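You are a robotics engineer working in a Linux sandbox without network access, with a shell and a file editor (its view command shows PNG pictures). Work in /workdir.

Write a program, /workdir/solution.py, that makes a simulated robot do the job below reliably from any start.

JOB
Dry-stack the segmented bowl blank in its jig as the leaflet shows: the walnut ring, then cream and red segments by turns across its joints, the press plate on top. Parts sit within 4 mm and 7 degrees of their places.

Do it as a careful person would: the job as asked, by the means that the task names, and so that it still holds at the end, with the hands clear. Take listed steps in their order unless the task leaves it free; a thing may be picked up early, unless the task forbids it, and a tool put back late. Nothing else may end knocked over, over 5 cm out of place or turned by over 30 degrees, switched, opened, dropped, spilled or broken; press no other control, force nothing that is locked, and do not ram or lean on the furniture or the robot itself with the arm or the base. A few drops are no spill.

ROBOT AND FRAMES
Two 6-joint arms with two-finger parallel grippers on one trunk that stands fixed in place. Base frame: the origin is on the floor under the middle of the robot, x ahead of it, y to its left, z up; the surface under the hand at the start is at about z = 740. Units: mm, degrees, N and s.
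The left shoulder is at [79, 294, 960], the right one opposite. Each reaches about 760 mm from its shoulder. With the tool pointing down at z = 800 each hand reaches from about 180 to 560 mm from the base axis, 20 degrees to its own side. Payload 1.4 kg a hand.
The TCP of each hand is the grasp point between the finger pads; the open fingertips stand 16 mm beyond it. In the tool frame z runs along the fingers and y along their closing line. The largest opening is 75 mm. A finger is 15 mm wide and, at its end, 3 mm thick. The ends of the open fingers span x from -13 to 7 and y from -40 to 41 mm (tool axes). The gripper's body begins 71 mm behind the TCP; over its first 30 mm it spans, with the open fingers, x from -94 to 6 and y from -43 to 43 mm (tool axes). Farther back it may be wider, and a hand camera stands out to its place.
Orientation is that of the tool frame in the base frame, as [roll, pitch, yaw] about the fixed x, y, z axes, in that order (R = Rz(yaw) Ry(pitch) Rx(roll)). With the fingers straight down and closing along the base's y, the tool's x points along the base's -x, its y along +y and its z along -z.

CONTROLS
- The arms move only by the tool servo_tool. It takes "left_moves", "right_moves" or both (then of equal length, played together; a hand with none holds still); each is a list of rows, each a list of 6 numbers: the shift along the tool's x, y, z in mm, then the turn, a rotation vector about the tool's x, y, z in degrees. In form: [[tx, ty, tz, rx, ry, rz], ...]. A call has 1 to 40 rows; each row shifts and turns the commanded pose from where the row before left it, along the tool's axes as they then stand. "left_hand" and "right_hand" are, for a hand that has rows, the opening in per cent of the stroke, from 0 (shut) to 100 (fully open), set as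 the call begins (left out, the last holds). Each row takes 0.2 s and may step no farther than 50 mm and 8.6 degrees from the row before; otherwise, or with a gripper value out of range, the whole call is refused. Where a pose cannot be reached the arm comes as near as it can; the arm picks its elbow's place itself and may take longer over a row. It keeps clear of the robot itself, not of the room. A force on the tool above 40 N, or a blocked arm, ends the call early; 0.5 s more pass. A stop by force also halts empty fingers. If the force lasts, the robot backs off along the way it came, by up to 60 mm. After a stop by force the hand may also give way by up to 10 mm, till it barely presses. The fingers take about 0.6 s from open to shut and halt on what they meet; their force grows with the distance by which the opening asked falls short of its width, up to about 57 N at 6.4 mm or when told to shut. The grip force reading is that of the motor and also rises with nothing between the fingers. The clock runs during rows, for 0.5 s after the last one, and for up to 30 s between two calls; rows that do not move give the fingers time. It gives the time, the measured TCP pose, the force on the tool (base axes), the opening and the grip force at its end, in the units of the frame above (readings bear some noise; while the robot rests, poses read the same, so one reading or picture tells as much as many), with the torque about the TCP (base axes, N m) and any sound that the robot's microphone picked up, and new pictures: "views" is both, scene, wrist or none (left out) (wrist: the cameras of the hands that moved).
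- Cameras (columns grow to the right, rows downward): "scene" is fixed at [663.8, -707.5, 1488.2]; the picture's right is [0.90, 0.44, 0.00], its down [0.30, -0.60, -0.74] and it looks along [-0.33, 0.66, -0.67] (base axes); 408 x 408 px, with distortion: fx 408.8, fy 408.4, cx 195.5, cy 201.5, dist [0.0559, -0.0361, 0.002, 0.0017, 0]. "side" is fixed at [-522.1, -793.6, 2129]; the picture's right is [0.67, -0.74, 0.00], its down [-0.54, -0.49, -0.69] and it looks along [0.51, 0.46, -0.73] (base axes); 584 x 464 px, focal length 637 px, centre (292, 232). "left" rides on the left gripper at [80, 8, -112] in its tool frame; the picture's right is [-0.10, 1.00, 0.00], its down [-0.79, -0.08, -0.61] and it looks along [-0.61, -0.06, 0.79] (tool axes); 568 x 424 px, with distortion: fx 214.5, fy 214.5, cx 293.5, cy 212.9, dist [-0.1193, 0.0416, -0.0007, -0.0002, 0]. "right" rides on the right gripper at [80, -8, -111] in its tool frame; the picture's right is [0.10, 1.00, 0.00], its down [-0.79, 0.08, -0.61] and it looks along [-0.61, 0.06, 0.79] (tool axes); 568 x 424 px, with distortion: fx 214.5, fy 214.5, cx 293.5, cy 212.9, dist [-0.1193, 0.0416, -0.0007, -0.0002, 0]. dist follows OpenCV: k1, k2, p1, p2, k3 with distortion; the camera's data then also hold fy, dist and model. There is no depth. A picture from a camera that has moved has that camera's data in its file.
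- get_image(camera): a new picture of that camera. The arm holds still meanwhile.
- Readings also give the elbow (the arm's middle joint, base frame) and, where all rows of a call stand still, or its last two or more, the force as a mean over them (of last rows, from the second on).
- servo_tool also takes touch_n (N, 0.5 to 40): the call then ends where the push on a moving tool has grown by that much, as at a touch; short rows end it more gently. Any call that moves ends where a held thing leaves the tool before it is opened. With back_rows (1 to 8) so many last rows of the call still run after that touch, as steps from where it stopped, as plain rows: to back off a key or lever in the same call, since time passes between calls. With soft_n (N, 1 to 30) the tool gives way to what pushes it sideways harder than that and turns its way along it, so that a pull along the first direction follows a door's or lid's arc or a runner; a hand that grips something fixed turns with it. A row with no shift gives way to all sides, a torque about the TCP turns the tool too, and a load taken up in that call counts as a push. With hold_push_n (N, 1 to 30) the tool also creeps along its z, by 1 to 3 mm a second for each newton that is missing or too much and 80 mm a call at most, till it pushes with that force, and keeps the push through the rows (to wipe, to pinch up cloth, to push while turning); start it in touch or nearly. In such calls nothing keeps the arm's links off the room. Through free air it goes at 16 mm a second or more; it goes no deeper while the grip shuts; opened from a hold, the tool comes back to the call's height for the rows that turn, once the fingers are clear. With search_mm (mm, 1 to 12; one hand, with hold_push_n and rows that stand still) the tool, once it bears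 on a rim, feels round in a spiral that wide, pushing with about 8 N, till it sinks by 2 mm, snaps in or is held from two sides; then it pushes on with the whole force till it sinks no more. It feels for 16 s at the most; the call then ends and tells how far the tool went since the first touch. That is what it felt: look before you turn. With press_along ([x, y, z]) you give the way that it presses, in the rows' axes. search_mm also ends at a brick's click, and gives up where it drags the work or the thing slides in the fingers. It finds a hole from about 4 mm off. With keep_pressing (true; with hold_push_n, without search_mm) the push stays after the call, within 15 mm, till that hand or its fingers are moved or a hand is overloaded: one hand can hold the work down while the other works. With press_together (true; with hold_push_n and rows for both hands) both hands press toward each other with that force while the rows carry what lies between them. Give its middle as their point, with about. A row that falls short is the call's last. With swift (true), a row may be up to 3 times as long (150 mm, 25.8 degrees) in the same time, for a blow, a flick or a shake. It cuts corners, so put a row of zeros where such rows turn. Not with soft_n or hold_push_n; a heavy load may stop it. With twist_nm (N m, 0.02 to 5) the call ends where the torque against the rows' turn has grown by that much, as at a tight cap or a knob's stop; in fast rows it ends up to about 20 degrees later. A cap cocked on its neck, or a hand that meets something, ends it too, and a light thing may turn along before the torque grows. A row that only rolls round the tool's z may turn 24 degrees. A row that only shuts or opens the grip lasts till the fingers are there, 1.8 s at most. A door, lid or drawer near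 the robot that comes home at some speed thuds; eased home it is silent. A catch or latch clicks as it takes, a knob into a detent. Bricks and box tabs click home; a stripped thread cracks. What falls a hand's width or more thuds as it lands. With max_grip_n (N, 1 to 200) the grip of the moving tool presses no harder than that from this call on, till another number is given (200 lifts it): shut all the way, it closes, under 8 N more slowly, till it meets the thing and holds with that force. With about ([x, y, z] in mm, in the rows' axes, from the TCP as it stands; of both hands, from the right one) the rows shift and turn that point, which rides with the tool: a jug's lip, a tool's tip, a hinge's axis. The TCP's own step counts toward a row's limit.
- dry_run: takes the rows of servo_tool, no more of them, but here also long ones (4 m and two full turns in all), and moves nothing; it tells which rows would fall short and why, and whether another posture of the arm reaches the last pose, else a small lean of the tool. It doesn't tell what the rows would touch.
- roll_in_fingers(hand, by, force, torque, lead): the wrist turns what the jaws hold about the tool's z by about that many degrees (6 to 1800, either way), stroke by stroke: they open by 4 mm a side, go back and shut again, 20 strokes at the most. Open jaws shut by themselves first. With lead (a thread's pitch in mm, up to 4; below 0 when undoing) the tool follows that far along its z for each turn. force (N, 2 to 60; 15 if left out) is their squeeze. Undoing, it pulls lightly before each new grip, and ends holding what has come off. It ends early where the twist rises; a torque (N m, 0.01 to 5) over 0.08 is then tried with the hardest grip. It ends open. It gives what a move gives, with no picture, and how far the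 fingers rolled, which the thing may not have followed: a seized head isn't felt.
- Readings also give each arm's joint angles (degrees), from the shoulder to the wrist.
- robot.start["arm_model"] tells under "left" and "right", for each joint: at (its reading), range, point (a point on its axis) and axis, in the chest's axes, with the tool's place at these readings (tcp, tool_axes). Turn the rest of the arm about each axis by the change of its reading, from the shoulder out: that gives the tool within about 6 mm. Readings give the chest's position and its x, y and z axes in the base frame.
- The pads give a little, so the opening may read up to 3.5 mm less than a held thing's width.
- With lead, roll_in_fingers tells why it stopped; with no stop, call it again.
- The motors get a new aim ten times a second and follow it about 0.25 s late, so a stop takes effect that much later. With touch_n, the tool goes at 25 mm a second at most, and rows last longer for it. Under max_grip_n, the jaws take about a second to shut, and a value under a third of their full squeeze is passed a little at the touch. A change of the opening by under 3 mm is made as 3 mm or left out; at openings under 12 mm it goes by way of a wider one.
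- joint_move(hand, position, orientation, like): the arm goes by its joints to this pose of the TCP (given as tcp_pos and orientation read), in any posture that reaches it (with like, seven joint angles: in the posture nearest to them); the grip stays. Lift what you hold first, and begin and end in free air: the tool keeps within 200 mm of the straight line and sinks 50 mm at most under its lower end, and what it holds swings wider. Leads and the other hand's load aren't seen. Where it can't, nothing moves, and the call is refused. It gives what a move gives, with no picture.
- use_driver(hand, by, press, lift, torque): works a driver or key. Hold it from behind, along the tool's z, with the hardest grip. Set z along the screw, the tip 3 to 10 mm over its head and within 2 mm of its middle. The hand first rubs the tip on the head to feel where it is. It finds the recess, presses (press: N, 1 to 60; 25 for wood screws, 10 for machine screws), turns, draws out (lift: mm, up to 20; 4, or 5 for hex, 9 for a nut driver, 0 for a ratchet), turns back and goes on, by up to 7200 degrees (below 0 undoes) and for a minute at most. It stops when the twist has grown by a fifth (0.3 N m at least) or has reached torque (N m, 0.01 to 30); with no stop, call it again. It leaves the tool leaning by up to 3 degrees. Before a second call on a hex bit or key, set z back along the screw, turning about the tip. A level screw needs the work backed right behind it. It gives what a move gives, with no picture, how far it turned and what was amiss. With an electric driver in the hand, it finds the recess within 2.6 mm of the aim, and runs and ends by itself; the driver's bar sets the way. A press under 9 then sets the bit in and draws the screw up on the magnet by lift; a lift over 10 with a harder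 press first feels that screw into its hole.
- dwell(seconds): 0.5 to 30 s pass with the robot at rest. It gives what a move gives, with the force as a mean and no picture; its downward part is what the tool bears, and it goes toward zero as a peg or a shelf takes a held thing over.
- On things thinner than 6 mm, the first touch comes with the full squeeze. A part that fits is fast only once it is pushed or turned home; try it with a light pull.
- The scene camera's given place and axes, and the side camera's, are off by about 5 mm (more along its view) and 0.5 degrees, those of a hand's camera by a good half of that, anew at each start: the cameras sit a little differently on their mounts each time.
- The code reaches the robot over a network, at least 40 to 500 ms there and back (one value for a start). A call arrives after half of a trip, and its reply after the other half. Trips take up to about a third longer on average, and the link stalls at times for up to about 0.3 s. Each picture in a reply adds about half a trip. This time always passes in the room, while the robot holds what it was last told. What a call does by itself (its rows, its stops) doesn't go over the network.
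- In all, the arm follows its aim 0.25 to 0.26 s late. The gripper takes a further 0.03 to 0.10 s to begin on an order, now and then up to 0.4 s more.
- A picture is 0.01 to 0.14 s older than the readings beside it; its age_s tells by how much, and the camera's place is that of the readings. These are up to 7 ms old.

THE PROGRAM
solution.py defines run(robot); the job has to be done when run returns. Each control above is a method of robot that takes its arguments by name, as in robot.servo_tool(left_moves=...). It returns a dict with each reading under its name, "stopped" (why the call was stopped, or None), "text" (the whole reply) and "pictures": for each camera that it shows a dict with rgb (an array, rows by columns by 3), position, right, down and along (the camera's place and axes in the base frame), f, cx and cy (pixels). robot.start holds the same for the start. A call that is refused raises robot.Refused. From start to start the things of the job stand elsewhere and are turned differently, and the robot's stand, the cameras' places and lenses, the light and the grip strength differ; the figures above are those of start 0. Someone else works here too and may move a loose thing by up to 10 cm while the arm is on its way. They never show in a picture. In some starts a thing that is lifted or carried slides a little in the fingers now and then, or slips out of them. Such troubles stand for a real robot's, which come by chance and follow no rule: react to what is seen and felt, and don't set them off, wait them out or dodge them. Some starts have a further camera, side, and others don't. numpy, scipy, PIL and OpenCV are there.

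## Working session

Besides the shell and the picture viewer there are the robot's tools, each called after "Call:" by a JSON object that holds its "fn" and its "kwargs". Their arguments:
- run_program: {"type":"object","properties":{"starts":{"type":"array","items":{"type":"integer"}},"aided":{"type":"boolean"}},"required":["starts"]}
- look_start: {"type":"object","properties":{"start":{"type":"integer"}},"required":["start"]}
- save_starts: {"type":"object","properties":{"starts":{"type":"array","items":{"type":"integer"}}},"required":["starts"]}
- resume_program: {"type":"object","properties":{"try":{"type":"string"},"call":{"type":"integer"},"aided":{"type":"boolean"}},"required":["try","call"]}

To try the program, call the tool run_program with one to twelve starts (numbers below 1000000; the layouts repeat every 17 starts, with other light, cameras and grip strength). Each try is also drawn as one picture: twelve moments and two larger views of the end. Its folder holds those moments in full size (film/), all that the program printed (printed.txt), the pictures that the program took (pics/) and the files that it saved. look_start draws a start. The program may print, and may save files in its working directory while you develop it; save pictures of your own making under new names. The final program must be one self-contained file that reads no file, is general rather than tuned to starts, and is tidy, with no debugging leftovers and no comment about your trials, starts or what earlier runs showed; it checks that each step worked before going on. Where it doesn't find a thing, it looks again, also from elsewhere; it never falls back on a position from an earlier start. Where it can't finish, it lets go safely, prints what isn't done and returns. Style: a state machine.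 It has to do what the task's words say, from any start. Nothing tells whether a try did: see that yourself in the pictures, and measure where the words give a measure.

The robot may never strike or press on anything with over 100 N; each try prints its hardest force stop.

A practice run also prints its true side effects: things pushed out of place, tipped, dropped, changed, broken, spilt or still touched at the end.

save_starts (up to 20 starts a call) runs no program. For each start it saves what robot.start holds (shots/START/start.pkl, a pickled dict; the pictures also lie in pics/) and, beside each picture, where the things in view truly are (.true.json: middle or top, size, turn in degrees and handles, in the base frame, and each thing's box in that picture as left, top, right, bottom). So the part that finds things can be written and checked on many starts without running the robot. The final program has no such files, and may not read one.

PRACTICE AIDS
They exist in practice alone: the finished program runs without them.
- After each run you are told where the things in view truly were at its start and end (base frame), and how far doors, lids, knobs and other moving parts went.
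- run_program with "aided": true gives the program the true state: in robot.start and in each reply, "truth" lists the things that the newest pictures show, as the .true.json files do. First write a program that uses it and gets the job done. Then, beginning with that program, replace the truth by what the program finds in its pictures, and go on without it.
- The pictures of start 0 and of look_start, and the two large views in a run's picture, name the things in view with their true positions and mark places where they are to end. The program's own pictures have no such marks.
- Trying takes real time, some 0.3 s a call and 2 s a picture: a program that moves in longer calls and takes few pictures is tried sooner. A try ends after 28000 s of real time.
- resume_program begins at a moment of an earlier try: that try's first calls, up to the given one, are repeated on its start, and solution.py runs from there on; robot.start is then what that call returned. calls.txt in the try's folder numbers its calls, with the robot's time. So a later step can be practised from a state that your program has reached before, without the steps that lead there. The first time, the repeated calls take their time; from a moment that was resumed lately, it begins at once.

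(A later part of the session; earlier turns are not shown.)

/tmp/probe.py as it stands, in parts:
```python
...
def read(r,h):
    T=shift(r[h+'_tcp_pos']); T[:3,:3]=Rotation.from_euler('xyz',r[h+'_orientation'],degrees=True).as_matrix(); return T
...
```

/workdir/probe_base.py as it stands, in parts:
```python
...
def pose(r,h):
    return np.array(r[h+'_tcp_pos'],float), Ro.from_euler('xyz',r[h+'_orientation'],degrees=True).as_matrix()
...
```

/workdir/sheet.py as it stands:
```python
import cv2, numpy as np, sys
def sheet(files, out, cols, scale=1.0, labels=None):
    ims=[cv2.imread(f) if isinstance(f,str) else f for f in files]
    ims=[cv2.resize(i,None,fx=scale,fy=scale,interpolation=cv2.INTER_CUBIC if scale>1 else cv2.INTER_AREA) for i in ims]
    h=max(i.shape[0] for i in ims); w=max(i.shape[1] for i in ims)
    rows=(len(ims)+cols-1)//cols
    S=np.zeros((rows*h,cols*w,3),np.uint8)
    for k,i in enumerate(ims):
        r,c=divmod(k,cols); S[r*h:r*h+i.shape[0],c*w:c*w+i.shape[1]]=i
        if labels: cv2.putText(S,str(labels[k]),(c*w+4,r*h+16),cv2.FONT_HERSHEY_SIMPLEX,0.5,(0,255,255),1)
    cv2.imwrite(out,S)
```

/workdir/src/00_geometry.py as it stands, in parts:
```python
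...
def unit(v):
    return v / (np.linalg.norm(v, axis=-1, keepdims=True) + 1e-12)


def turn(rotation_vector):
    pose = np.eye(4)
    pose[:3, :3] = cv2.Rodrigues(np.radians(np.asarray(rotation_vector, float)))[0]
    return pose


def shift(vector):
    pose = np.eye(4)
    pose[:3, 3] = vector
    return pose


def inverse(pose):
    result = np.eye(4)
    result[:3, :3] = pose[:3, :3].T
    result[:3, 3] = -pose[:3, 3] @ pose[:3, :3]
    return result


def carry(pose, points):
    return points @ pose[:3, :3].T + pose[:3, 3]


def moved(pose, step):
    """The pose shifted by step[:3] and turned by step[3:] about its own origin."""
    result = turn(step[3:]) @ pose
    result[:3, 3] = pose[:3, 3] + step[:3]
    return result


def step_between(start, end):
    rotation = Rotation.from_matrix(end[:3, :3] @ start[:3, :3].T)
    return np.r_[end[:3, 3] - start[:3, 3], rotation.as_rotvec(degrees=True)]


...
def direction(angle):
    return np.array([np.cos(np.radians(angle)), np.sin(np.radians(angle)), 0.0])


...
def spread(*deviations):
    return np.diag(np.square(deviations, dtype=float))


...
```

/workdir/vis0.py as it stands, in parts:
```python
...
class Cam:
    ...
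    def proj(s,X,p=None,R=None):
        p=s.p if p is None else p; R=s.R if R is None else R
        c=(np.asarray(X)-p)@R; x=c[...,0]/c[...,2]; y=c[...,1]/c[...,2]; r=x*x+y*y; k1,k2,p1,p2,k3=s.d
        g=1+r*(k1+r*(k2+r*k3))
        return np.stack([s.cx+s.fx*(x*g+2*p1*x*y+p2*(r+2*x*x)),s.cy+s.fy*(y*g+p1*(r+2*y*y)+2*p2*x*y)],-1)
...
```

View /workdir/v/a.png

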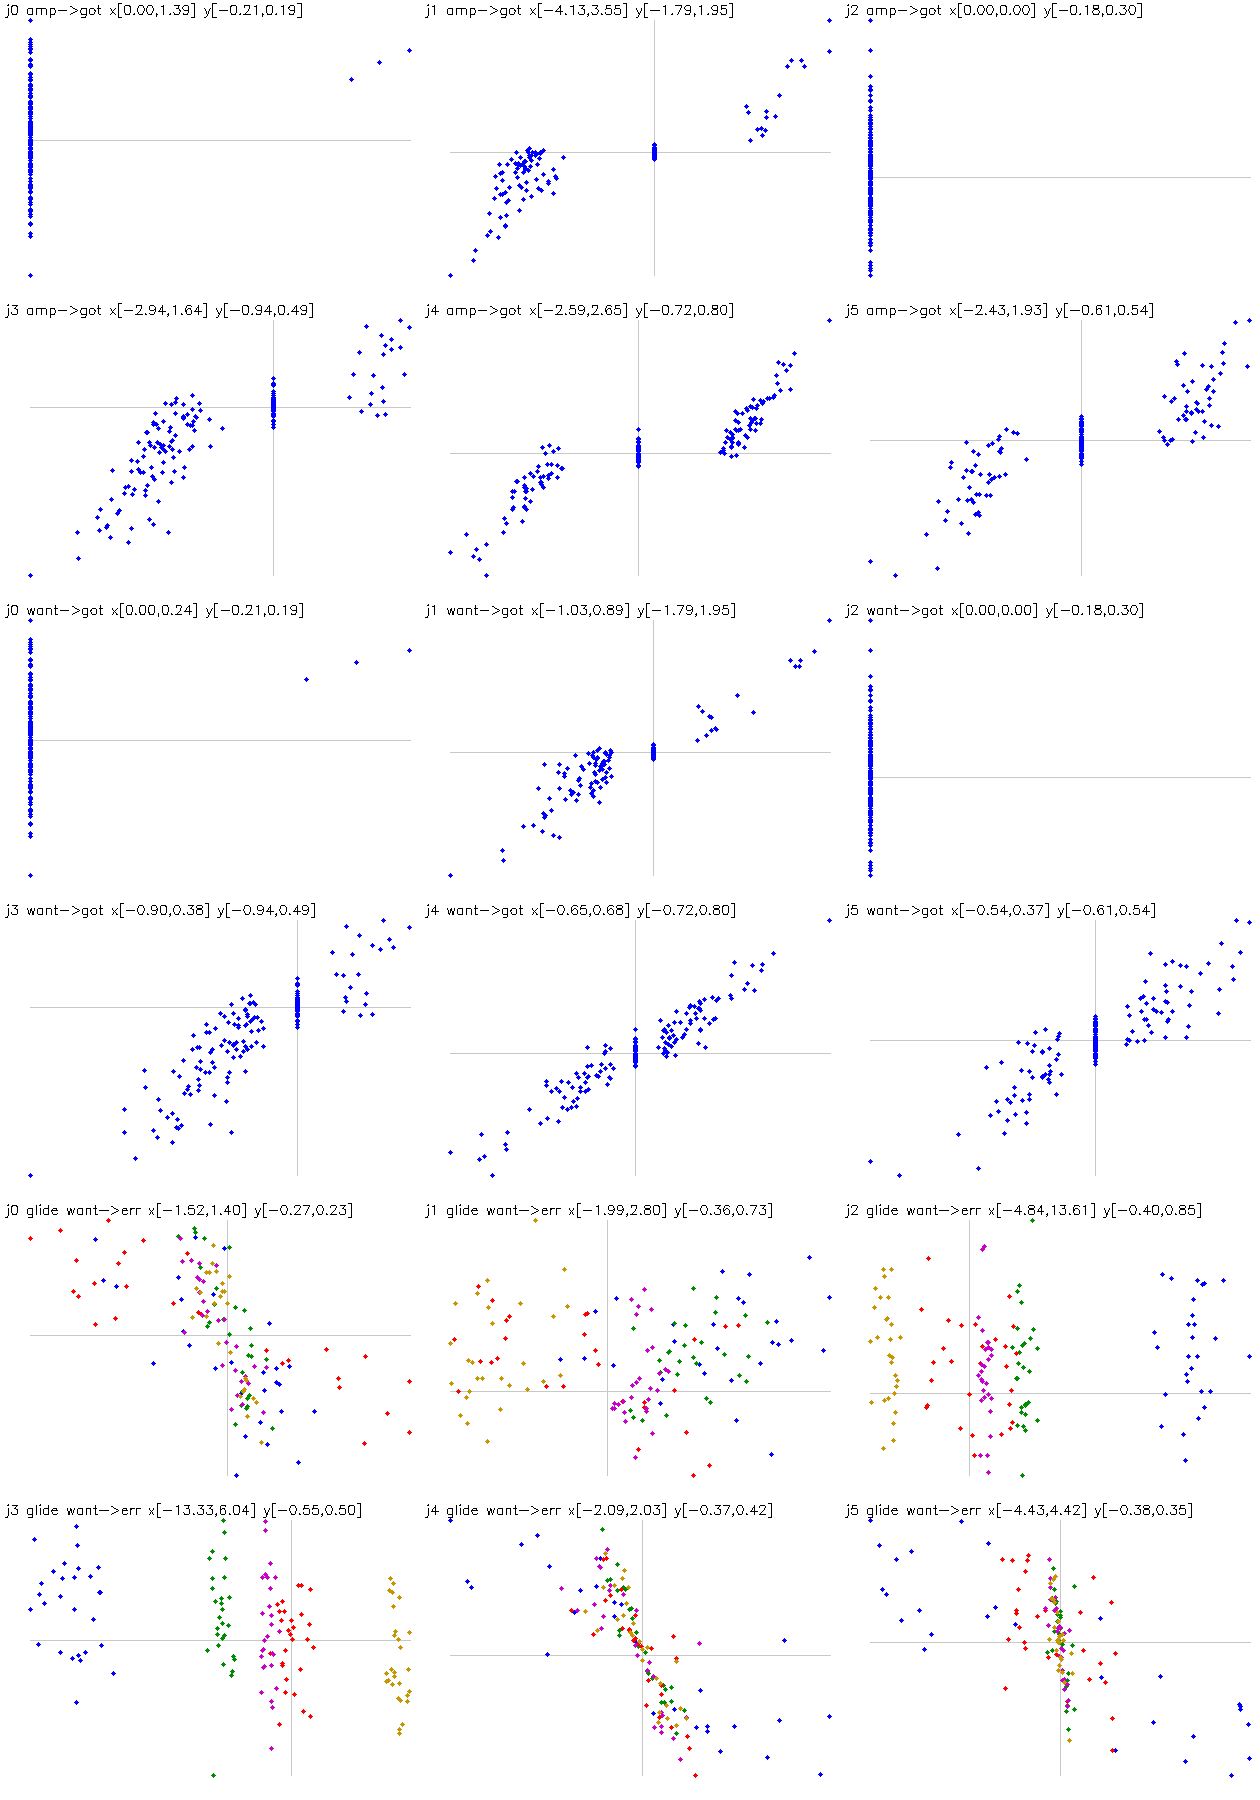

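View /workdir/v/b.png

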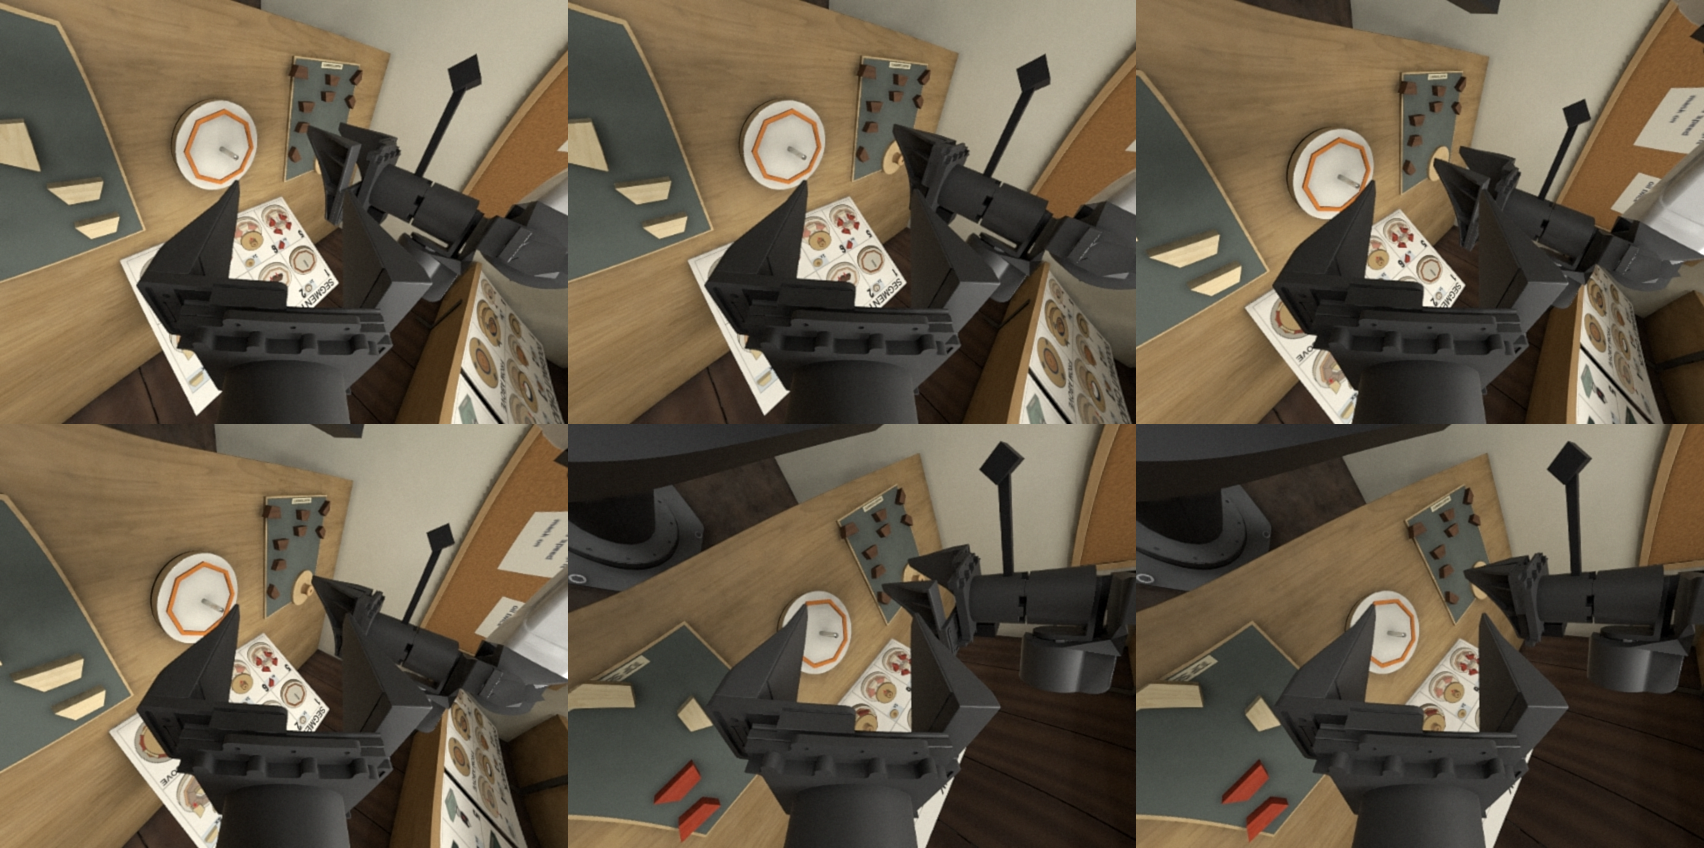

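```bash
cd /workdir && cat > /tmp/a.py <<'E'
import pickle,cv2,sys,numpy as np
sys.path.insert(0,'/workdir')
from vis0 import *; from sheet import sheet
ims=[]
for s,k,y in((0,1,0),(0,4,37.5),(5,1,0),(5,5,0)):
    a,PIC=pickle.load(open(f'runs/009_start{s}/log.pkl','rb'))
    r,pic=PIC[k]; c=Cam(pic['pictures']['right']); p,R=pose(r,'left')
    xs=np.arange(-130,130,.4); zs=np.arange(-200,50,.4); XX,ZZ=np.meshgrid(xs,zs)
    P=np.stack([XX,0*XX-y,ZZ],-1)@R.T+p; u=c.proj(P).astype(np.float32)
    im=cv2.remap(c.rgb[...,::-1].copy(),u[...,0],u[...,1],cv2.INTER_CUBIC); im=(255*(im/255)**.6).astype(np.uint8)
    for x in range(-120,130,20): cv2.line(im,(int((x+130)/.4),0),(int((x+130)/.4),999),(0,255,0) if x else (0,0,255),1)
    for z in range(-200,50,20): cv2.line(im,(0,int((z+200)/.4)),(999,int((z+200)/.4)),(0,255,0) if z else (0,0,255),1)
    ims.append(im)
sheet(ims,'v/a.png',2)
E
python /tmp/a.py
```

```text
(no output)
```

View /workdir/v/a.png

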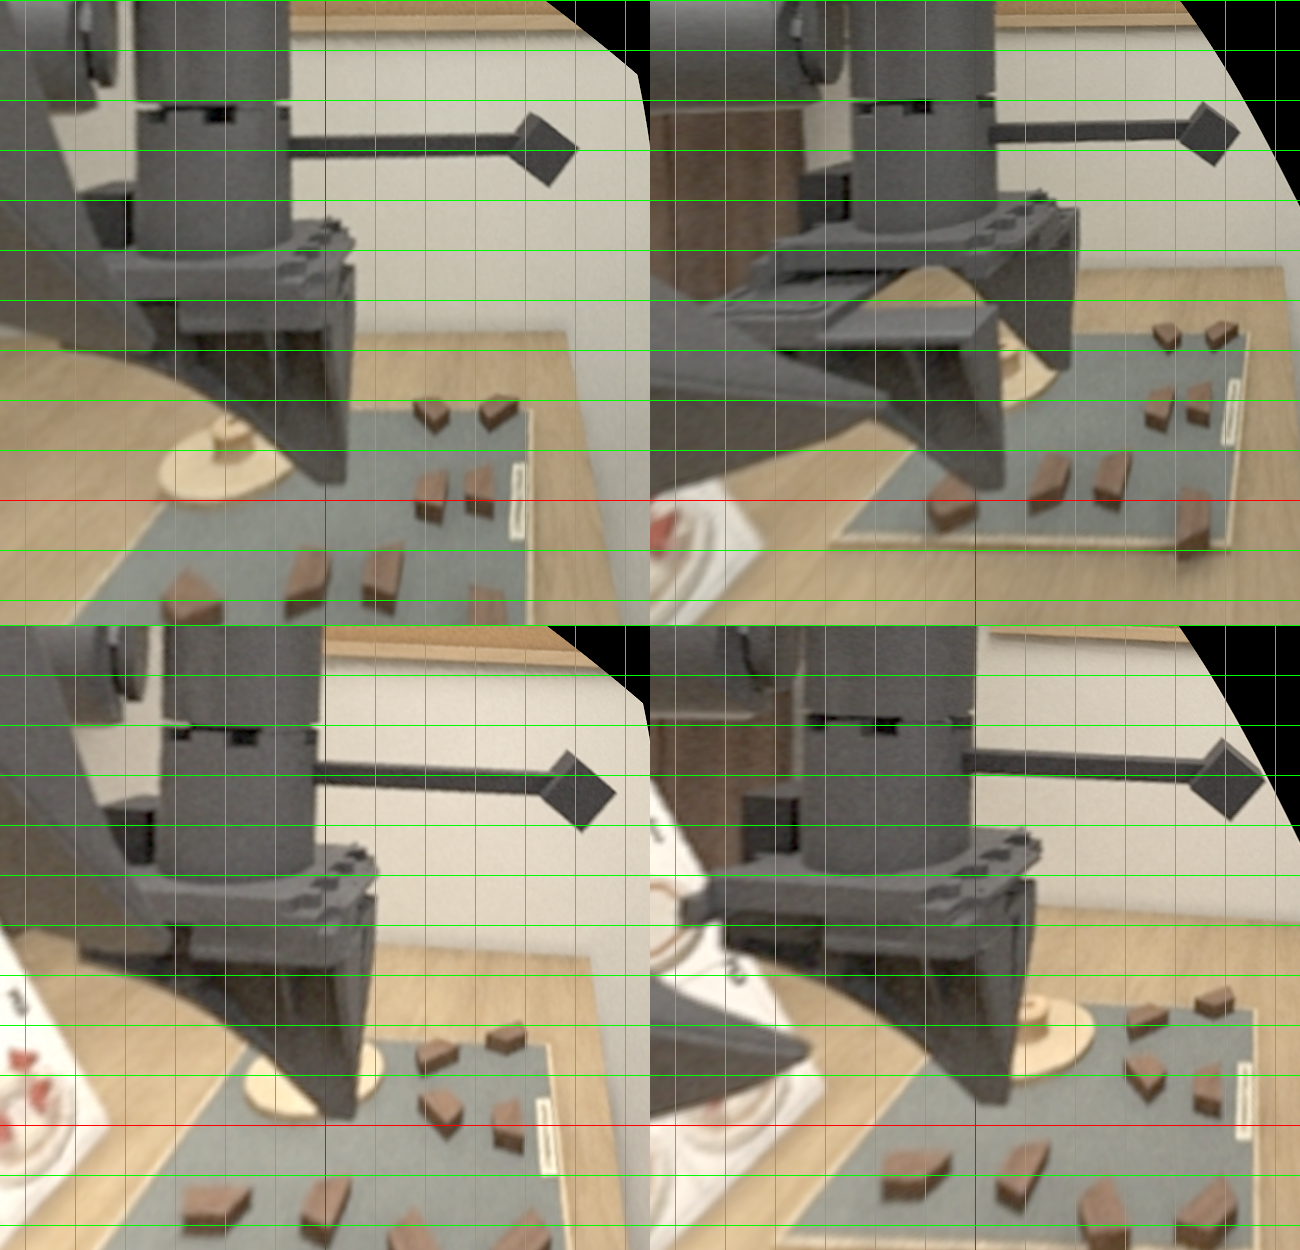

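```bash
cd /workdir
cp /tmp/probe.py probe_ctl.py
cat > src/10_shapes.py <<'E'


# ------------------------------------------------------------------ shapes

THICKNESS = 18.0
TRAY_HEIGHT = 9.0
JIG_HEIGHT, JIG_RADIUS = 18.0, 85.0
FENCE_INNER, FENCE_OUTER, FENCE_HEIGHT = 59.1, 67.15, 5.0
PIN_RADIUS, PIN_HEIGHT = 5.0, 60.0
PLATE_RADIUS, PLATE_HEIGHT = 55.0, 8.0
KNOB_RADIUS, KNOB_TOP, BORE_RADIUS = 15.0, 32.0, 6.0
TIP, STROKE = 16.0, 75.0
MITRE = np.tan(np.radians(22.5))


def polygon(corners, radius, first=0.0):
    return radius * np.array([direction(first + 360 * k / corners)[:2] for k in range(corners)])


def prism(outline, bottom, top):
    return np.array([[x, y, z] for z in (bottom, top) for x, y in outline], float)


def edge(start, end, normal, other, tint, span, piece=7.0):
    """Pieces of the edge between two faces with these normals, the narrower `span` wide."""
    count = max(1, round(np.linalg.norm(end - start) / piece) - 1)
    places = np.linspace(0, 1, count + 2)[1:-1]
    return [(start + (end - start) * t, unit(end - start), normal, other, tint, span) for t in places]


def prism_edges(outline, bottom, top, tint, facing=1, uprights=True):
    """The edges of a prism on an anticlockwise outline; facing -1 makes it a hole."""
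    pieces = []
    corners = np.c_[outline, np.zeros(len(outline))]
    normals = facing * np.cross(unit(np.roll(corners, -1, 0) - corners), Z)
    for k, corner in enumerate(corners):
        following = corners[(k + 1) % len(corners)]
        for z, cap in ((bottom, -Z), (top, Z)):
            pieces += edge(corner + z * Z, following + z * Z, normals[k], cap, tint, top - bottom)
        if uprights:
            pieces += edge(corner + bottom * Z, corner + top * Z, normals[k], normals[k - 1],
                           tint, top - bottom, 6.0)
    return pieces


def rim(radius, z, cap, tint, span, count, facing=1):
    outwards = [direction(360 * k / count) for k in range(count)]
    return [(radius * n + z * Z, np.cross(Z, n), facing * n, cap, tint, span) for n in outwards]


class Shape:
    """Convex solids, which hide and obstruct, and pieces of their edges, which are fitted."""

    def __init__(self, solids, pieces=()):
        self.solids = solids
        self.corners = np.vstack(solids)
        self.radius = np.linalg.norm(self.corners, axis=1).max()
        self.planes = [np.unique(ConvexHull(solid).equations.round(5), axis=0) for solid in solids]
        if pieces:
            self.points, self.tangents, self.normals, self.others, self.tints, self.spans = (
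                np.array(column) for column in zip(*pieces))

    def distance(self, points):
        """About how far each point lies outside; negative inside."""
        return np.min([(points @ p[:, :3].T + p[:, 3]).max(-1) for p in self.planes], axis=0)

    def hides(self, points, eye, margin):
        """Which points it hides from the eye when grown by the margin."""
        hidden = np.zeros(len(points), bool)
        for planes in self.planes:
            height = points @ planes[:, :3].T + planes[:, 3] - margin
            rate = (eye - points) @ planes[:, :3].T
            crossing = -height / np.where(np.abs(rate) < 1e-9, 1e-9, rate)
            enter = np.where(rate < 0, crossing, 0).max(1)
            leave = np.where(rate >= 0, crossing, 1).min(1)
            hidden |= enter < leave
        return hidden


def segment_shape(tint, length, width):
    """Its x runs along it and its y points out of the ring."""
    short = length - 2 * width * MITRE
    outline = np.array([[-short, -width], [short, -width], [length, width], [-length, width]]) / 2
    half = THICKNESS / 2
    return Shape([prism(outline, -half, half)], prism_edges(outline, -half, half, tint))


def jig_shape():
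    """Its origin is the foot of the pin, and its x is square to a side of the fence."""
    inner, outer = (polygon(8, reach / np.cos(np.radians(22.5)), 22.5) for reach in (FENCE_INNER, FENCE_OUTER))
    fence = [prism([inner[k - 1], outer[k - 1], outer[k], inner[k]], 0, FENCE_HEIGHT) for k in range(8)]
    pieces = (prism_edges(outer, 0, FENCE_HEIGHT, 'fence', uprights=False)
              + prism_edges(inner, 0, FENCE_HEIGHT, 'fence', facing=-1, uprights=False)
              + rim(JIG_RADIUS, 0, Z, 'white', 100, 64))
    return Shape([prism(polygon(24, JIG_RADIUS), -JIG_HEIGHT, 0),
                  prism(polygon(8, PIN_RADIUS + 0.5), 0, PIN_HEIGHT), *fence], pieces)


def plate_shape():
    """Its origin is the middle of its underside."""
    pieces = (rim(PLATE_RADIUS, 0, -Z, 'plate', PLATE_HEIGHT, 48)
              + rim(PLATE_RADIUS, PLATE_HEIGHT, Z, 'plate', PLATE_HEIGHT, 48)
              + rim(KNOB_RADIUS, KNOB_TOP, Z, 'plain', KNOB_TOP - PLATE_HEIGHT, 16)
              + rim(BORE_RADIUS, KNOB_TOP, Z, 'plain', KNOB_TOP, 10, facing=-1))
    return Shape([prism(polygon(24, PLATE_RADIUS), 0, PLATE_HEIGHT),
                  prism(polygon(12, KNOB_RADIUS), PLATE_HEIGHT, KNOB_TOP)], pieces)


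WIDTHS = {'walnut': 24.0, 'cream': 26.0, 'red': 26.0, 'plate': 2 * KNOB_RADIUS}
SHAPES = {'walnut': segment_shape('walnut', 47.0, WIDTHS['walnut']),
          'cream': segment_shape('cream', 53.8, WIDTHS['cream']),
          'red': segment_shape('red', 53.8, WIDTHS['red']),
          'plate': plate_shape(), 'jig': jig_shape()}

# A finger's sections along the tool's z: z, the x of its back edge, its thickness at the front edge.
FINGER_FRONT = 7.0
FINGER = np.array([[16, -4, 2], [6, -14, 3.3], [-9, -28, 5.5], [-24, -48, 13], [-34, -72, 18.5],
                   [-42, -95, 22], [-62, -95, 24]])


def finger_solids(opening):
    return [np.array([[x, side * (opening / 2 + y), z] for z, back, thick in pair
                      for x, y in ((FINGER_FRONT, 0), (FINGER_FRONT, thick), (back, 0), (back, thick / 2))])
            for side in (1, -1) for pair in zip(FINGER, FINGER[1:])]


def box(low, high):
    return np.array(list(itertools.product(*zip(low, high))), float)


PALM = [box((-95, -45, -85), (8, 45, -52)), box((-75, -30, -200), (-10, 30, -85))]
E
cat > src/20_vision.py <<'E'


# ---------------------------------------------------------------- pictures

def ramp(value, start, end):
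    return np.clip((value - start) / (end - start), 0, 1)


class Lens:
    def __init__(self, picture):
        self.focal = np.array([picture['f'], picture.get('fy', picture['f'])])
        self.centre = np.array([picture['cx'], picture['cy']])
        self.distortion = np.array(picture.get('dist', np.zeros(5)), float)
        self.height, self.width = picture['rgb'].shape[:2]
        pixels = np.dstack(np.meshgrid(np.arange(self.width), np.arange(self.height)))
        flat = (pixels - self.centre) / self.focal
        for _ in range(30):
            flat += 0.6 * (pixels - self.pixels(np.dstack([flat, np.ones(flat.shape[:2])]))) / self.focal
        self.rays = np.dstack([flat, np.ones(flat.shape[:2])])

    def pixels(self, points):
        """Where points, given in the camera's frame, show."""
        x, y = np.moveaxis(points[..., :2] / np.maximum(points[..., 2:], 1e-3), -1, 0).clip(-3, 3)
        k1, k2, p1, p2, k3 = self.distortion
        r = x * x + y * y
        gain = 1 + r * (k1 + r * (k2 + r * k3))
        return self.centre + self.focal * np.stack([x * gain + 2 * p1 * x * y + p2 * (r + 2 * x * x),
                                                    y * gain + p1 * (r + 2 * y * y) + 2 * p2 * x * y], -1)


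def sample(image, pixels):
    """The image's values at fractional pixel places."""
    flat = pixels.reshape(len(pixels), -1, 2).astype(np.float32)
    values = cv2.remap(image, flat, None, cv2.INTER_LINEAR, borderMode=cv2.BORDER_REPLICATE)
    return values.reshape(pixels.shape[:-1] + image.shape[2:])


class View:
    """A hand camera's picture, with the camera's place and how well each pixel matches each tint."""

    def __init__(self, rgb, lens, tool, mount, opening, table):
        self.lens, self.tool, self.table = lens, tool, table
        self.pose = tool @ mount
        self.eye = self.pose[:3, 3]
        self.image = np.log(rgb.astype(np.float32) + 12)
        hand = np.zeros(rgb.shape[:2], np.uint8)
        for solid in finger_solids(opening) + PALM:
            outline = lens.pixels(carry(inverse(mount), solid)).clip(-2000, 2000)
            cv2.fillConvexPoly(hand, cv2.convexHull(outline.round().astype(np.int32)), 1)
        self.unobstructed = cv2.dilate(hand, cv2.getStructuringElement(cv2.MORPH_ELLIPSE, (7, 7))) == 0
        self.unobstructed[:3] = self.unobstructed[-3:] = False
        self.unobstructed[:, :3] = self.unobstructed[:, -3:] = False
        rays = lens.rays @ self.pose[:3, :3].T
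        self.ground = self.eye + rays * ((self.eye[2] - table) / np.maximum(-rays[..., 2:], 1e-3))
        self.workplace = self.unobstructed & np.all(
            (self.ground[..., :2] > WORKPLACE[0]) & (self.ground[..., :2] < WORKPLACE[1]), -1)
        self.tints = self.classify()
        self.blurred = {}

    def classify(self):
        """Colours are taken relative to the table's wood, which cancels light and colour cast."""
        r, g, b = cv2.split(cv2.GaussianBlur(self.image, (0, 0), 0.7))
        redness, yellowness, light = r - g, g - b, g
        wood = self.workplace & (r - b > 0.3) & (r - b < 1.0) & (redness < 0.4) & (redness > 0.05) & (light > 4.3)
        if wood.sum() < 200:
            wood = self.unobstructed
        self.wood = [np.median(channel[wood]) for channel in (redness, yellowness, light)]
        redness, yellowness, light = (channel - np.median(channel[wood]) for channel in (redness, yellowness, light))
        self.features = np.dstack([redness, yellowness, light])
        return {
            'fence': ramp(redness, 0.08, 0.2) * ramp(yellowness, -0.1, 0.1) * ramp(light, -1.2, -0.9),
            'white': ramp(yellowness, -0.12, -0.25) * ramp(light, -0.45, -0.2),
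            'walnut': ramp(redness, -0.12, 0.0) * ramp(redness, 0.45, 0.3) * ramp(light, -0.35, -0.6),
            'red': ramp(redness, 0.3, 0.45) * ramp(yellowness, 0.2, 0.0),
            'cream': ramp(light, 0.05, 0.25),
            'plate': ramp(light, 0.05, 0.25),
            'dark': ramp(light, -0.6, -1.0),
            'plain': np.zeros_like(light),
        }

    def project(self, points):
        return self.lens.pixels((points - self.eye) @ self.pose[:3, :3])

    def shows(self, pixels):
        column, row = np.moveaxis(pixels.round().astype(int), -1, 0)
        return self.unobstructed[row.clip(0, self.lens.height - 1), column.clip(0, self.lens.width - 1)]

    def smooth(self, name, blur):
        """A tint, or for 'edges' the tensor of the colour gradients, blurred."""
        if (name, blur) not in self.blurred:
            if name == 'edges':
                dx, dy = (cv2.Sobel(self.image, -1, *order, scale=1 / 8) for order in ((1, 0), (0, 1)))
                layer = np.dstack([(dx * dx).sum(-1), (2 * dx * dy).sum(-1), (dy * dy).sum(-1)])
                layer /= layer[..., :1] + layer[..., 2:] + FAINT_EDGE ** 2
            else:
                layer = self.tints[name].astype(np.float32)
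            self.blurred[name, blur] = cv2.GaussianBlur(layer, (0, 0), blur)
        return self.blurred[name, blur]


WORKPLACE = np.array([[150.0, -520.0], [680.0, 680.0]])
FAINT_EDGE = 0.07


# ----------------------------------------------------------- shape fitting

class Outline:
    """The pieces of a shape's edges that a view shows, and how they move when its pose does."""

    def __init__(self, view, shape, pose, others):
        eye = carry(inverse(pose), view.eye)
        sight = eye - shape.points
        scale = view.lens.focal[0] / np.linalg.norm(sight, axis=1)
        facing = np.stack([(unit(sight) * n).sum(1) for n in (shape.normals, shape.others)])
        breadth = facing * shape.spans * scale
        border = facing.min(0) <= 0
        chosen = np.flatnonzero((facing.max(0) > 0) & (border | (breadth.min(0) > 3)))
        points = carry(pose, shape.points[chosen])
        keep = view.shows(view.project(points))
        if len(shape.solids) > 1:
            keep &= ~shape.hides(shape.points[chosen], eye, -0.7)
        for other in others:
            back = inverse(other.pose)
            keep &= ~other.shape.hides(carry(back, points), carry(back, view.eye), other.margin)
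        chosen, points = chosen[keep], points[keep]
        self.count = len(chosen)
        self.border, self.tints = border[chosen], shape.tints[chosen]
        self.pixels = view.project(points)
        gradient = np.stack([view.project(points + 0.1 * axis) - self.pixels for axis in (X, Y, Z)], -1) / 0.1
        self.along = unit(np.einsum('nij,nj->ni', gradient, shape.tangents[chosen] @ pose[:3, :3].T))
        outward = np.einsum('nij,nj->ni', gradient, (shape.normals + shape.others)[chosen] @ pose[:3, :3].T)
        self.across = self.along[:, ::-1] * [-1, 1]
        self.across *= np.where((self.across * outward).sum(1) < 0, -1, 1)[:, None]
        arms = np.radians(points - pose[:3, 3])
        self.motion = np.concatenate([gradient, np.cross(arms[:, None], gradient)], -1)
        narrow = breadth.max(0)[chosen]
        self.noise = 0.35 + np.where(narrow < 3, 0.6 * narrow, 0)

    def match(self, view, steps, blur):
        """For each trial step of the pose, how well edges and tints agree with the picture."""
        pixels = self.pixels[:, None] + np.einsum('nik,sk->nsi', self.motion, steps)
        x, y = self.across.T
        tensor = sample(view.smooth('edges', blur), pixels)
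        score = np.einsum('nsk,nk->ns', tensor, np.c_[x * x, x * y, y * y] - 0.25 * np.array([1, 0, 1]))
        gap = (1 + blur) * self.across[:, None]
        for tint in set(self.tints):
            these = (self.tints == tint) & self.border
            if these.any():
                layer = view.smooth(tint, blur)
                score[these] += sample(layer, (pixels - gap)[these]) - sample(layer, (pixels + gap)[these])
        return score.mean(0)

    def offsets(self, view, reach):
        """How far across each piece the best edge of the picture lies, and how clear it is."""
        places = np.arange(-reach - 1.0, reach + 1.1, 0.25)
        pixels = (self.pixels[:, None, None] + places[:, None, None] * self.across[:, None, None]
                  + np.array([-1.5, -0.5, 0.5, 1.5])[:, None] * self.along[:, None, None])
        profile = sample(view.image, pixels).mean(2)
        profile = np.exp(profile / 2)
        strength = np.linalg.norm(profile[:, 6:] - profile[:, :-6], axis=-1) / profile.mean((1, 2))[:, None] / 0.75
        before, here, after = strength[:, :-2], strength[:, 1:-1], strength[:, 2:]
        places = places[4:-4]
        worth = (here >= before) * (here > after) * here / (here + 2 * FAINT_EDGE) * np.exp(-(places / reach) ** 2)
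        best = (np.arange(self.count), worth.argmax(1))
        curve = np.minimum(before[best] - 2 * here[best] + after[best], -1e-6)
        offset = places[best[1]] + 0.125 * np.clip((before[best] - after[best]) / curve, -2, 2)
        return offset, ramp(here[best], 0.4 * FAINT_EDGE, 1.5 * FAINT_EDGE) * (worth[best] > 0)


class Fit:
    def __init__(self, pose, covariance, support=0.0, count=0, information=None):
        self.pose, self.covariance, self.information = pose, covariance, information
        self.support, self.count = support, count


FEWEST_PIECES = 8
TRIALS = np.random.default_rng(0).standard_normal((500, 6))
TRIALS = np.vstack([np.zeros(6), TRIALS, -TRIALS])


def search(view, shape, prior, covariance, others=()):
    """A rough pose: the best of many drawn round the prior one, in ever narrower rounds."""
    pose, scatter, stiffness = prior, covariance, np.linalg.inv(covariance)
    for _ in range(6):
        outline = Outline(view, shape, pose, others)
        if outline.count < FEWEST_PIECES:
            break
        width = np.sqrt(np.einsum('nik,kl,nil->', outline.motion, scatter, outline.motion) / outline.count / 2)
        steps = TRIALS @ np.linalg.cholesky(scatter).T
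        total = steps + step_between(prior, pose)
        score = (outline.match(view, steps, 3.0 if width > 6 else 1.6 if width > 2.5 else 0.8)
                 - 0.008 * np.einsum('sk,kl,sl->s', total, stiffness, total))
        best = steps[np.argsort(-score)[:30]]
        pose, scatter = moved(pose, best[:10].mean(0)), np.cov(best.T) + 0.05 * scatter
        if width < 1.5:
            break
    return pose


def refine(view, shape, pose, prior, covariance, others=()):
    """Draws the shape's edges onto the picture's and weighs that against the prior pose."""
    stiffness = np.linalg.inv(covariance)
    for reach in (3.0, 2.5, 2.0, 1.5, 1.5):
        outline = Outline(view, shape, pose, others)
        if outline.count < FEWEST_PIECES:
            return Fit(prior, covariance, count=outline.count)
        offset, clearness = outline.offsets(view, reach)
        rows = np.einsum('ni,nik->nk', outline.across, outline.motion)
        pull, step = stiffness @ step_between(pose, prior), np.zeros(6)
        for _ in range(3):
            miss = offset - rows @ step
            weight = clearness / outline.noise ** 2 / (1 + (miss / (0.4 * reach)) ** 2) ** 2
            information = rows.T @ (rows * weight[:, None])
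            step = np.linalg.solve(information + stiffness, rows.T @ (weight * offset) + pull)
        pose = moved(pose, step)
    support = np.mean(clearness * ramp(np.abs(miss) / outline.noise, 3.5, 1.5))
    return Fit(pose, np.linalg.inv(information + stiffness), support, outline.count, information)


def locate(view, shape, prior, covariance, others=()):
    return refine(view, shape, search(view, shape, prior, covariance, others), prior, covariance, others)
E
cat > dev.py <<'E'
import glob, pickle, sys, time
exec(''.join(open(f).read() for f in sorted(glob.glob('/workdir/src/*.py'))))
from sheet import sheet
np.set_printoptions(precision=2,suppress=True,linewidth=200)
def rpose(r,h):
    T=shift(r[h+'_tcp_pos']); T[:3,:3]=Rotation.from_euler('xyz',r[h+'_orientation'],degrees=True).as_matrix(); return T
def cpose(p):
    T=shift(p['position']); T[:3,:3]=Rotation.from_matrix(np.array([p['right'],p['down'],p['along']]).T).as_matrix(); return T
def overlay(view,items,scale=2,crop=None,gamma=1):
    im=(np.exp(view.image)-12).clip(0,255)[...,::-1]; im=(255*(im/255)**gamma).astype(np.uint8)
    o=np.zeros(2)
    if crop is not None:
        c,r=crop; o=np.clip(np.array(c).round().astype(int)-r,0,[im.shape[1]-2*r,im.shape[0]-2*r]); im=im[o[1]:o[1]+2*r,o[0]:o[0]+2*r]
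    im=cv2.resize(im,None,fx=scale,fy=scale,interpolation=cv2.INTER_CUBIC)
    for it in items:
        shape,pose=it[:2]; col=it[2] if len(it)>2 else (0,255,0)
        O=Outline(view,shape,pose,it[3] if len(it)>3 else ())
        for u,t in zip(O.pixels,O.along):
            a,b=[tuple((((u+s*t-o+.5)*scale-.5)*16).astype(int)) for s in(-1.2,1.2)]
            cv2.line(im,a,b,col,1,cv2.LINE_AA,4)
    return im
E
cat > /tmp/a.py <<'E'
import sys; sys.path.insert(0,'/workdir')
from dev import *
ims=[];lab=[]
for run in(1,13,14):
    L=pickle.load(open(f'runs/008_start{run}/log.pkl','rb')); lens={}
    for l in L:
        h=l[0]; r=l[4]
        if not r['pictures']: continue
        p=r['pictures'][h]; lens.setdefault(h,None); lens[h]=lens[h] or Lens(p)
        T=rpose(r,h); t0=time.time(); v=View(p['rgb'],lens[h],T,inverse(T)@cpose(p),r[h+'_gripper_width'],740); t1=time.time()
        J=[t for t in r['truth'] if t['name']=='ring jig']
        if not J: continue
        P=shift([*J[0]['centre'][:2],758])@turn(J[0]['yaw']*Z)
        f=locate(v,SHAPES['jig'],P,spread(15,15,12,3,3,5)); print(run,h,f.count,round(f.support,2),step_between(P,f.pose),np.sqrt(np.diag(f.covariance)),round(t1-t0,2),round(time.time()-t1,2))
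        if f.count>30 and len(ims)<200: ims.append(overlay(v,[(SHAPES['jig'],f.pose)],1.5,(v.project(f.pose[:3,3]),100))); lab.append(f'{f.support:.2f}')
sheet(ims[::2][:24],'v/a.png',6,1,lab[::2])
E
python /tmp/a.py | head -40
```

```text
1 left 146 1.0 [ 3.17 -7.01 14.36 -0.13 -0.89 -0.38] [0.23 0.16 0.54 0.3  0.28 0.82] 0.05 0.17
1 left 165 1.0 [ 3.8  -3.99 13.15 -0.17 -0.9   0.08] [0.06 0.06 0.16 0.14 0.14 0.2 ] 0.03 0.15
1 left 155 1.0 [-0.06 -5.16 14.76 -0.07 -1.19 -0.14] [0.07 0.05 0.15 0.15 0.16 0.21] 0.03 0.15
1 left 156 1.0 [ 4.93 -1.63 13.86  0.04 -1.08  0.29] [0.06 0.06 0.15 0.15 0.15 0.2 ] 0.02 0.14
1 left 126 0.93 [ 2.15 -5.3  15.35 -0.08 -1.12  0.29] [0.07 0.07 0.1  0.1  0.11 0.22] 0.02 0.15
1 left 164 1.0 [ 3.77 -1.41 11.04  0.12 -0.9   0.  ] [0.07 0.08 0.24 0.2  0.2  0.27] 0.02 0.15
1 left 105 1.0 [ 2.41 -5.95 13.65 -0.06 -0.97 -0.13] [0.28 0.25 0.53 0.25 0.4  1.04] 0.02 0.12
1 left 115 1.0 [-1.43  3.4   5.01  1.13 -0.35 -0.26] [0.48 0.54 0.73 0.17 0.23 0.82] 0.02 0.14
1 left 41 0.85 [-3.85  5.76  8.32  0.93  0.32 -0.71] [1.1  2.63 3.03 0.95 0.7  0.97] 0.02 0.09
1 left 0 0.0 [0. 0. 0. 0. 0. 0.] [15. 15. 12.  3.  3.  5.] 0.03 0.0
1 left 0 0.0 [0. 0. 0. 0. 0. 0.] [15. 15. 12.  3.  3.  5.] 0.02 0.0
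1 left 0 0.0 [0. 0. 0. 0. 0. 0.] [15. 15. 12.  3.  3.  5.] 0.02 0.0
1 left 107 1.0 [-4.12  1.66  4.31  1.11 -0.26 -0.13] [0.66 2.5  1.49 0.21 0.19 0.73] 0.02 0.12
1 right 60 1.0 [-9.3  22.38 17.08  2.26 -2.07  3.45] [0.39 0.73 0.89 0.78 0.5  1.5 ] 0.03 0.09
1 right 164 1.0 [ 0.33 22.55 10.84  2.55 -2.12  4.34] [0.08 0.09 0.2  0.16 0.16 0.27] 0.02 0.16
1 right 160 1.0 [ 0.63 15.46 12.58  2.64 -2.13  4.08] [0.05 0.07 0.14 0.16 0.15 0.19] 0.03 0.17
1 right 155 1.0 [-2.55 25.39 13.57  2.94 -2.14  4.42] [0.06 0.07 0.17 0.16 0.15 0.22] 0.03 0.17
1 right 145 0.97 [ 5.95 17.44 15.97  2.1  -3.41  3.64] [0.06 0.06 0.09 0.09 0.08 0.18] 0.02 0.17
1 right 166 1.0 [-9.05  5.47  9.69  1.54 -2.54  4.05] [0.09 0.36 0.35 0.14 0.13 0.71] 0.02 0.15
1 right 124 1.0 [-12.44  17.93  18.54   1.81  -2.73   3.81] [0.37 0.99 0.85 0.21 0.23 1.23] 0.02 0.13
1 right 0 0.0 [0. 0. 0. 0. 0. 0.] [15. 15. 12.  3.  3.  5.] 0.02 0.0
1 right 0 0.0 [0. 0. 0. 0. 0. 0.] [15. 15. 12.  3.  3.  5.] 0.02 0.0
1 right 76 1.0 [-3.6   2.68  4.96  1.73 -3.15  4.  ] [0.24 0.53 0.78 0.2  0.34 0.36] 0.02 0.11
1 right 95 1.0 [-11.67   5.12  10.67   1.77  -2.73   4.06] [0.68 3.37 1.98 0.33 0.22 1.08] 0.02 0.11
13 left 106 1.0 [ 6.03 15.9   8.25  0.55 -0.46  2.67] [1.88 1.58 2.83 0.45 0.5  1.35] 0.03 0.1
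13 left 149 1.0 [ 1.82  6.26  8.3  -0.24 -0.67  3.2 ] [0.18 0.09 0.27 0.14 0.16 0.43] 0.03 0.14
13 left 162 1.0 [-0.37  1.25  9.7  -0.62 -0.65  3.19] [0.07 0.05 0.14 0.14 0.14 0.18] 0.02 0.17
13 left 150 1.0 [ 2.22  3.6   8.64 -0.48 -0.47  3.63] [0.14 0.07 0.22 0.14 0.15 0.35] 0.02 0.14
13 left 167 0.97 [-0.63 -3.46  9.44 -1.72  0.08  2.95] [0.11 0.06 0.14 0.09 0.09 0.3 ] 0.02 0.17
13 left 70 1.0 [ 9.13 11.75  6.75  0.45 -0.5   2.82] [2.32 2.94 4.46 0.85 0.61 1.51] 0.02 0.1
13 left 0 0.0 [0. 0. 0. 0. 0. 0.] [15. 15. 12.  3.  3.  5.] 0.02 0.0
13 left 163 1.0 [23.12 23.82 -5.01  1.06  0.11  3.48] [0.54 0.51 0.45 0.11 0.11 0.69] 0.02 0.13
13 left 98 1.0 [23.72 12.69 -3.03  1.02  0.17  2.81] [2.4  2.55 2.59 0.22 0.38 1.2 ] 0.02 0.12
13 left 151 1.0 [12.61 14.89  2.73  0.96 -0.47  2.86] [0.62 0.46 0.44 0.11 0.13 0.84] 0.02 0.14
13 left 0 0.0 [0. 0. 0. 0. 0. 0.] [15. 15. 12.  3.  3.  5.] 0.02 0.0
13 left 0 0.0 [0. 0. 0. 0. 0. 0.] [15. 15. 12.  3.  3.  5.] 0.02 0.0
13 left 103 0.99 [28.    5.48  0.1   0.17 -0.65  3.01] [1.55 5.36 2.36 0.26 0.26 1.08] 0.02 0.12
13 right 66 1.0 [ 2.33  0.04 -1.43 -0.66  1.43  0.57] [2.83 2.18 5.52 1.04 1.42 2.3 ] 0.02 0.07
13 right 141 0.96 [-1.64 -0.34  9.7   0.15 -0.44  2.02] [0.24 0.14 0.32 0.16 0.18 0.76] 0.03 0.14
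13 right 154 0.98 [-2.03  0.22 10.12  0.33 -0.56 -0.39] [0.14 0.07 0.23 0.14 0.16 0.4 ] 0.02 0.16
```

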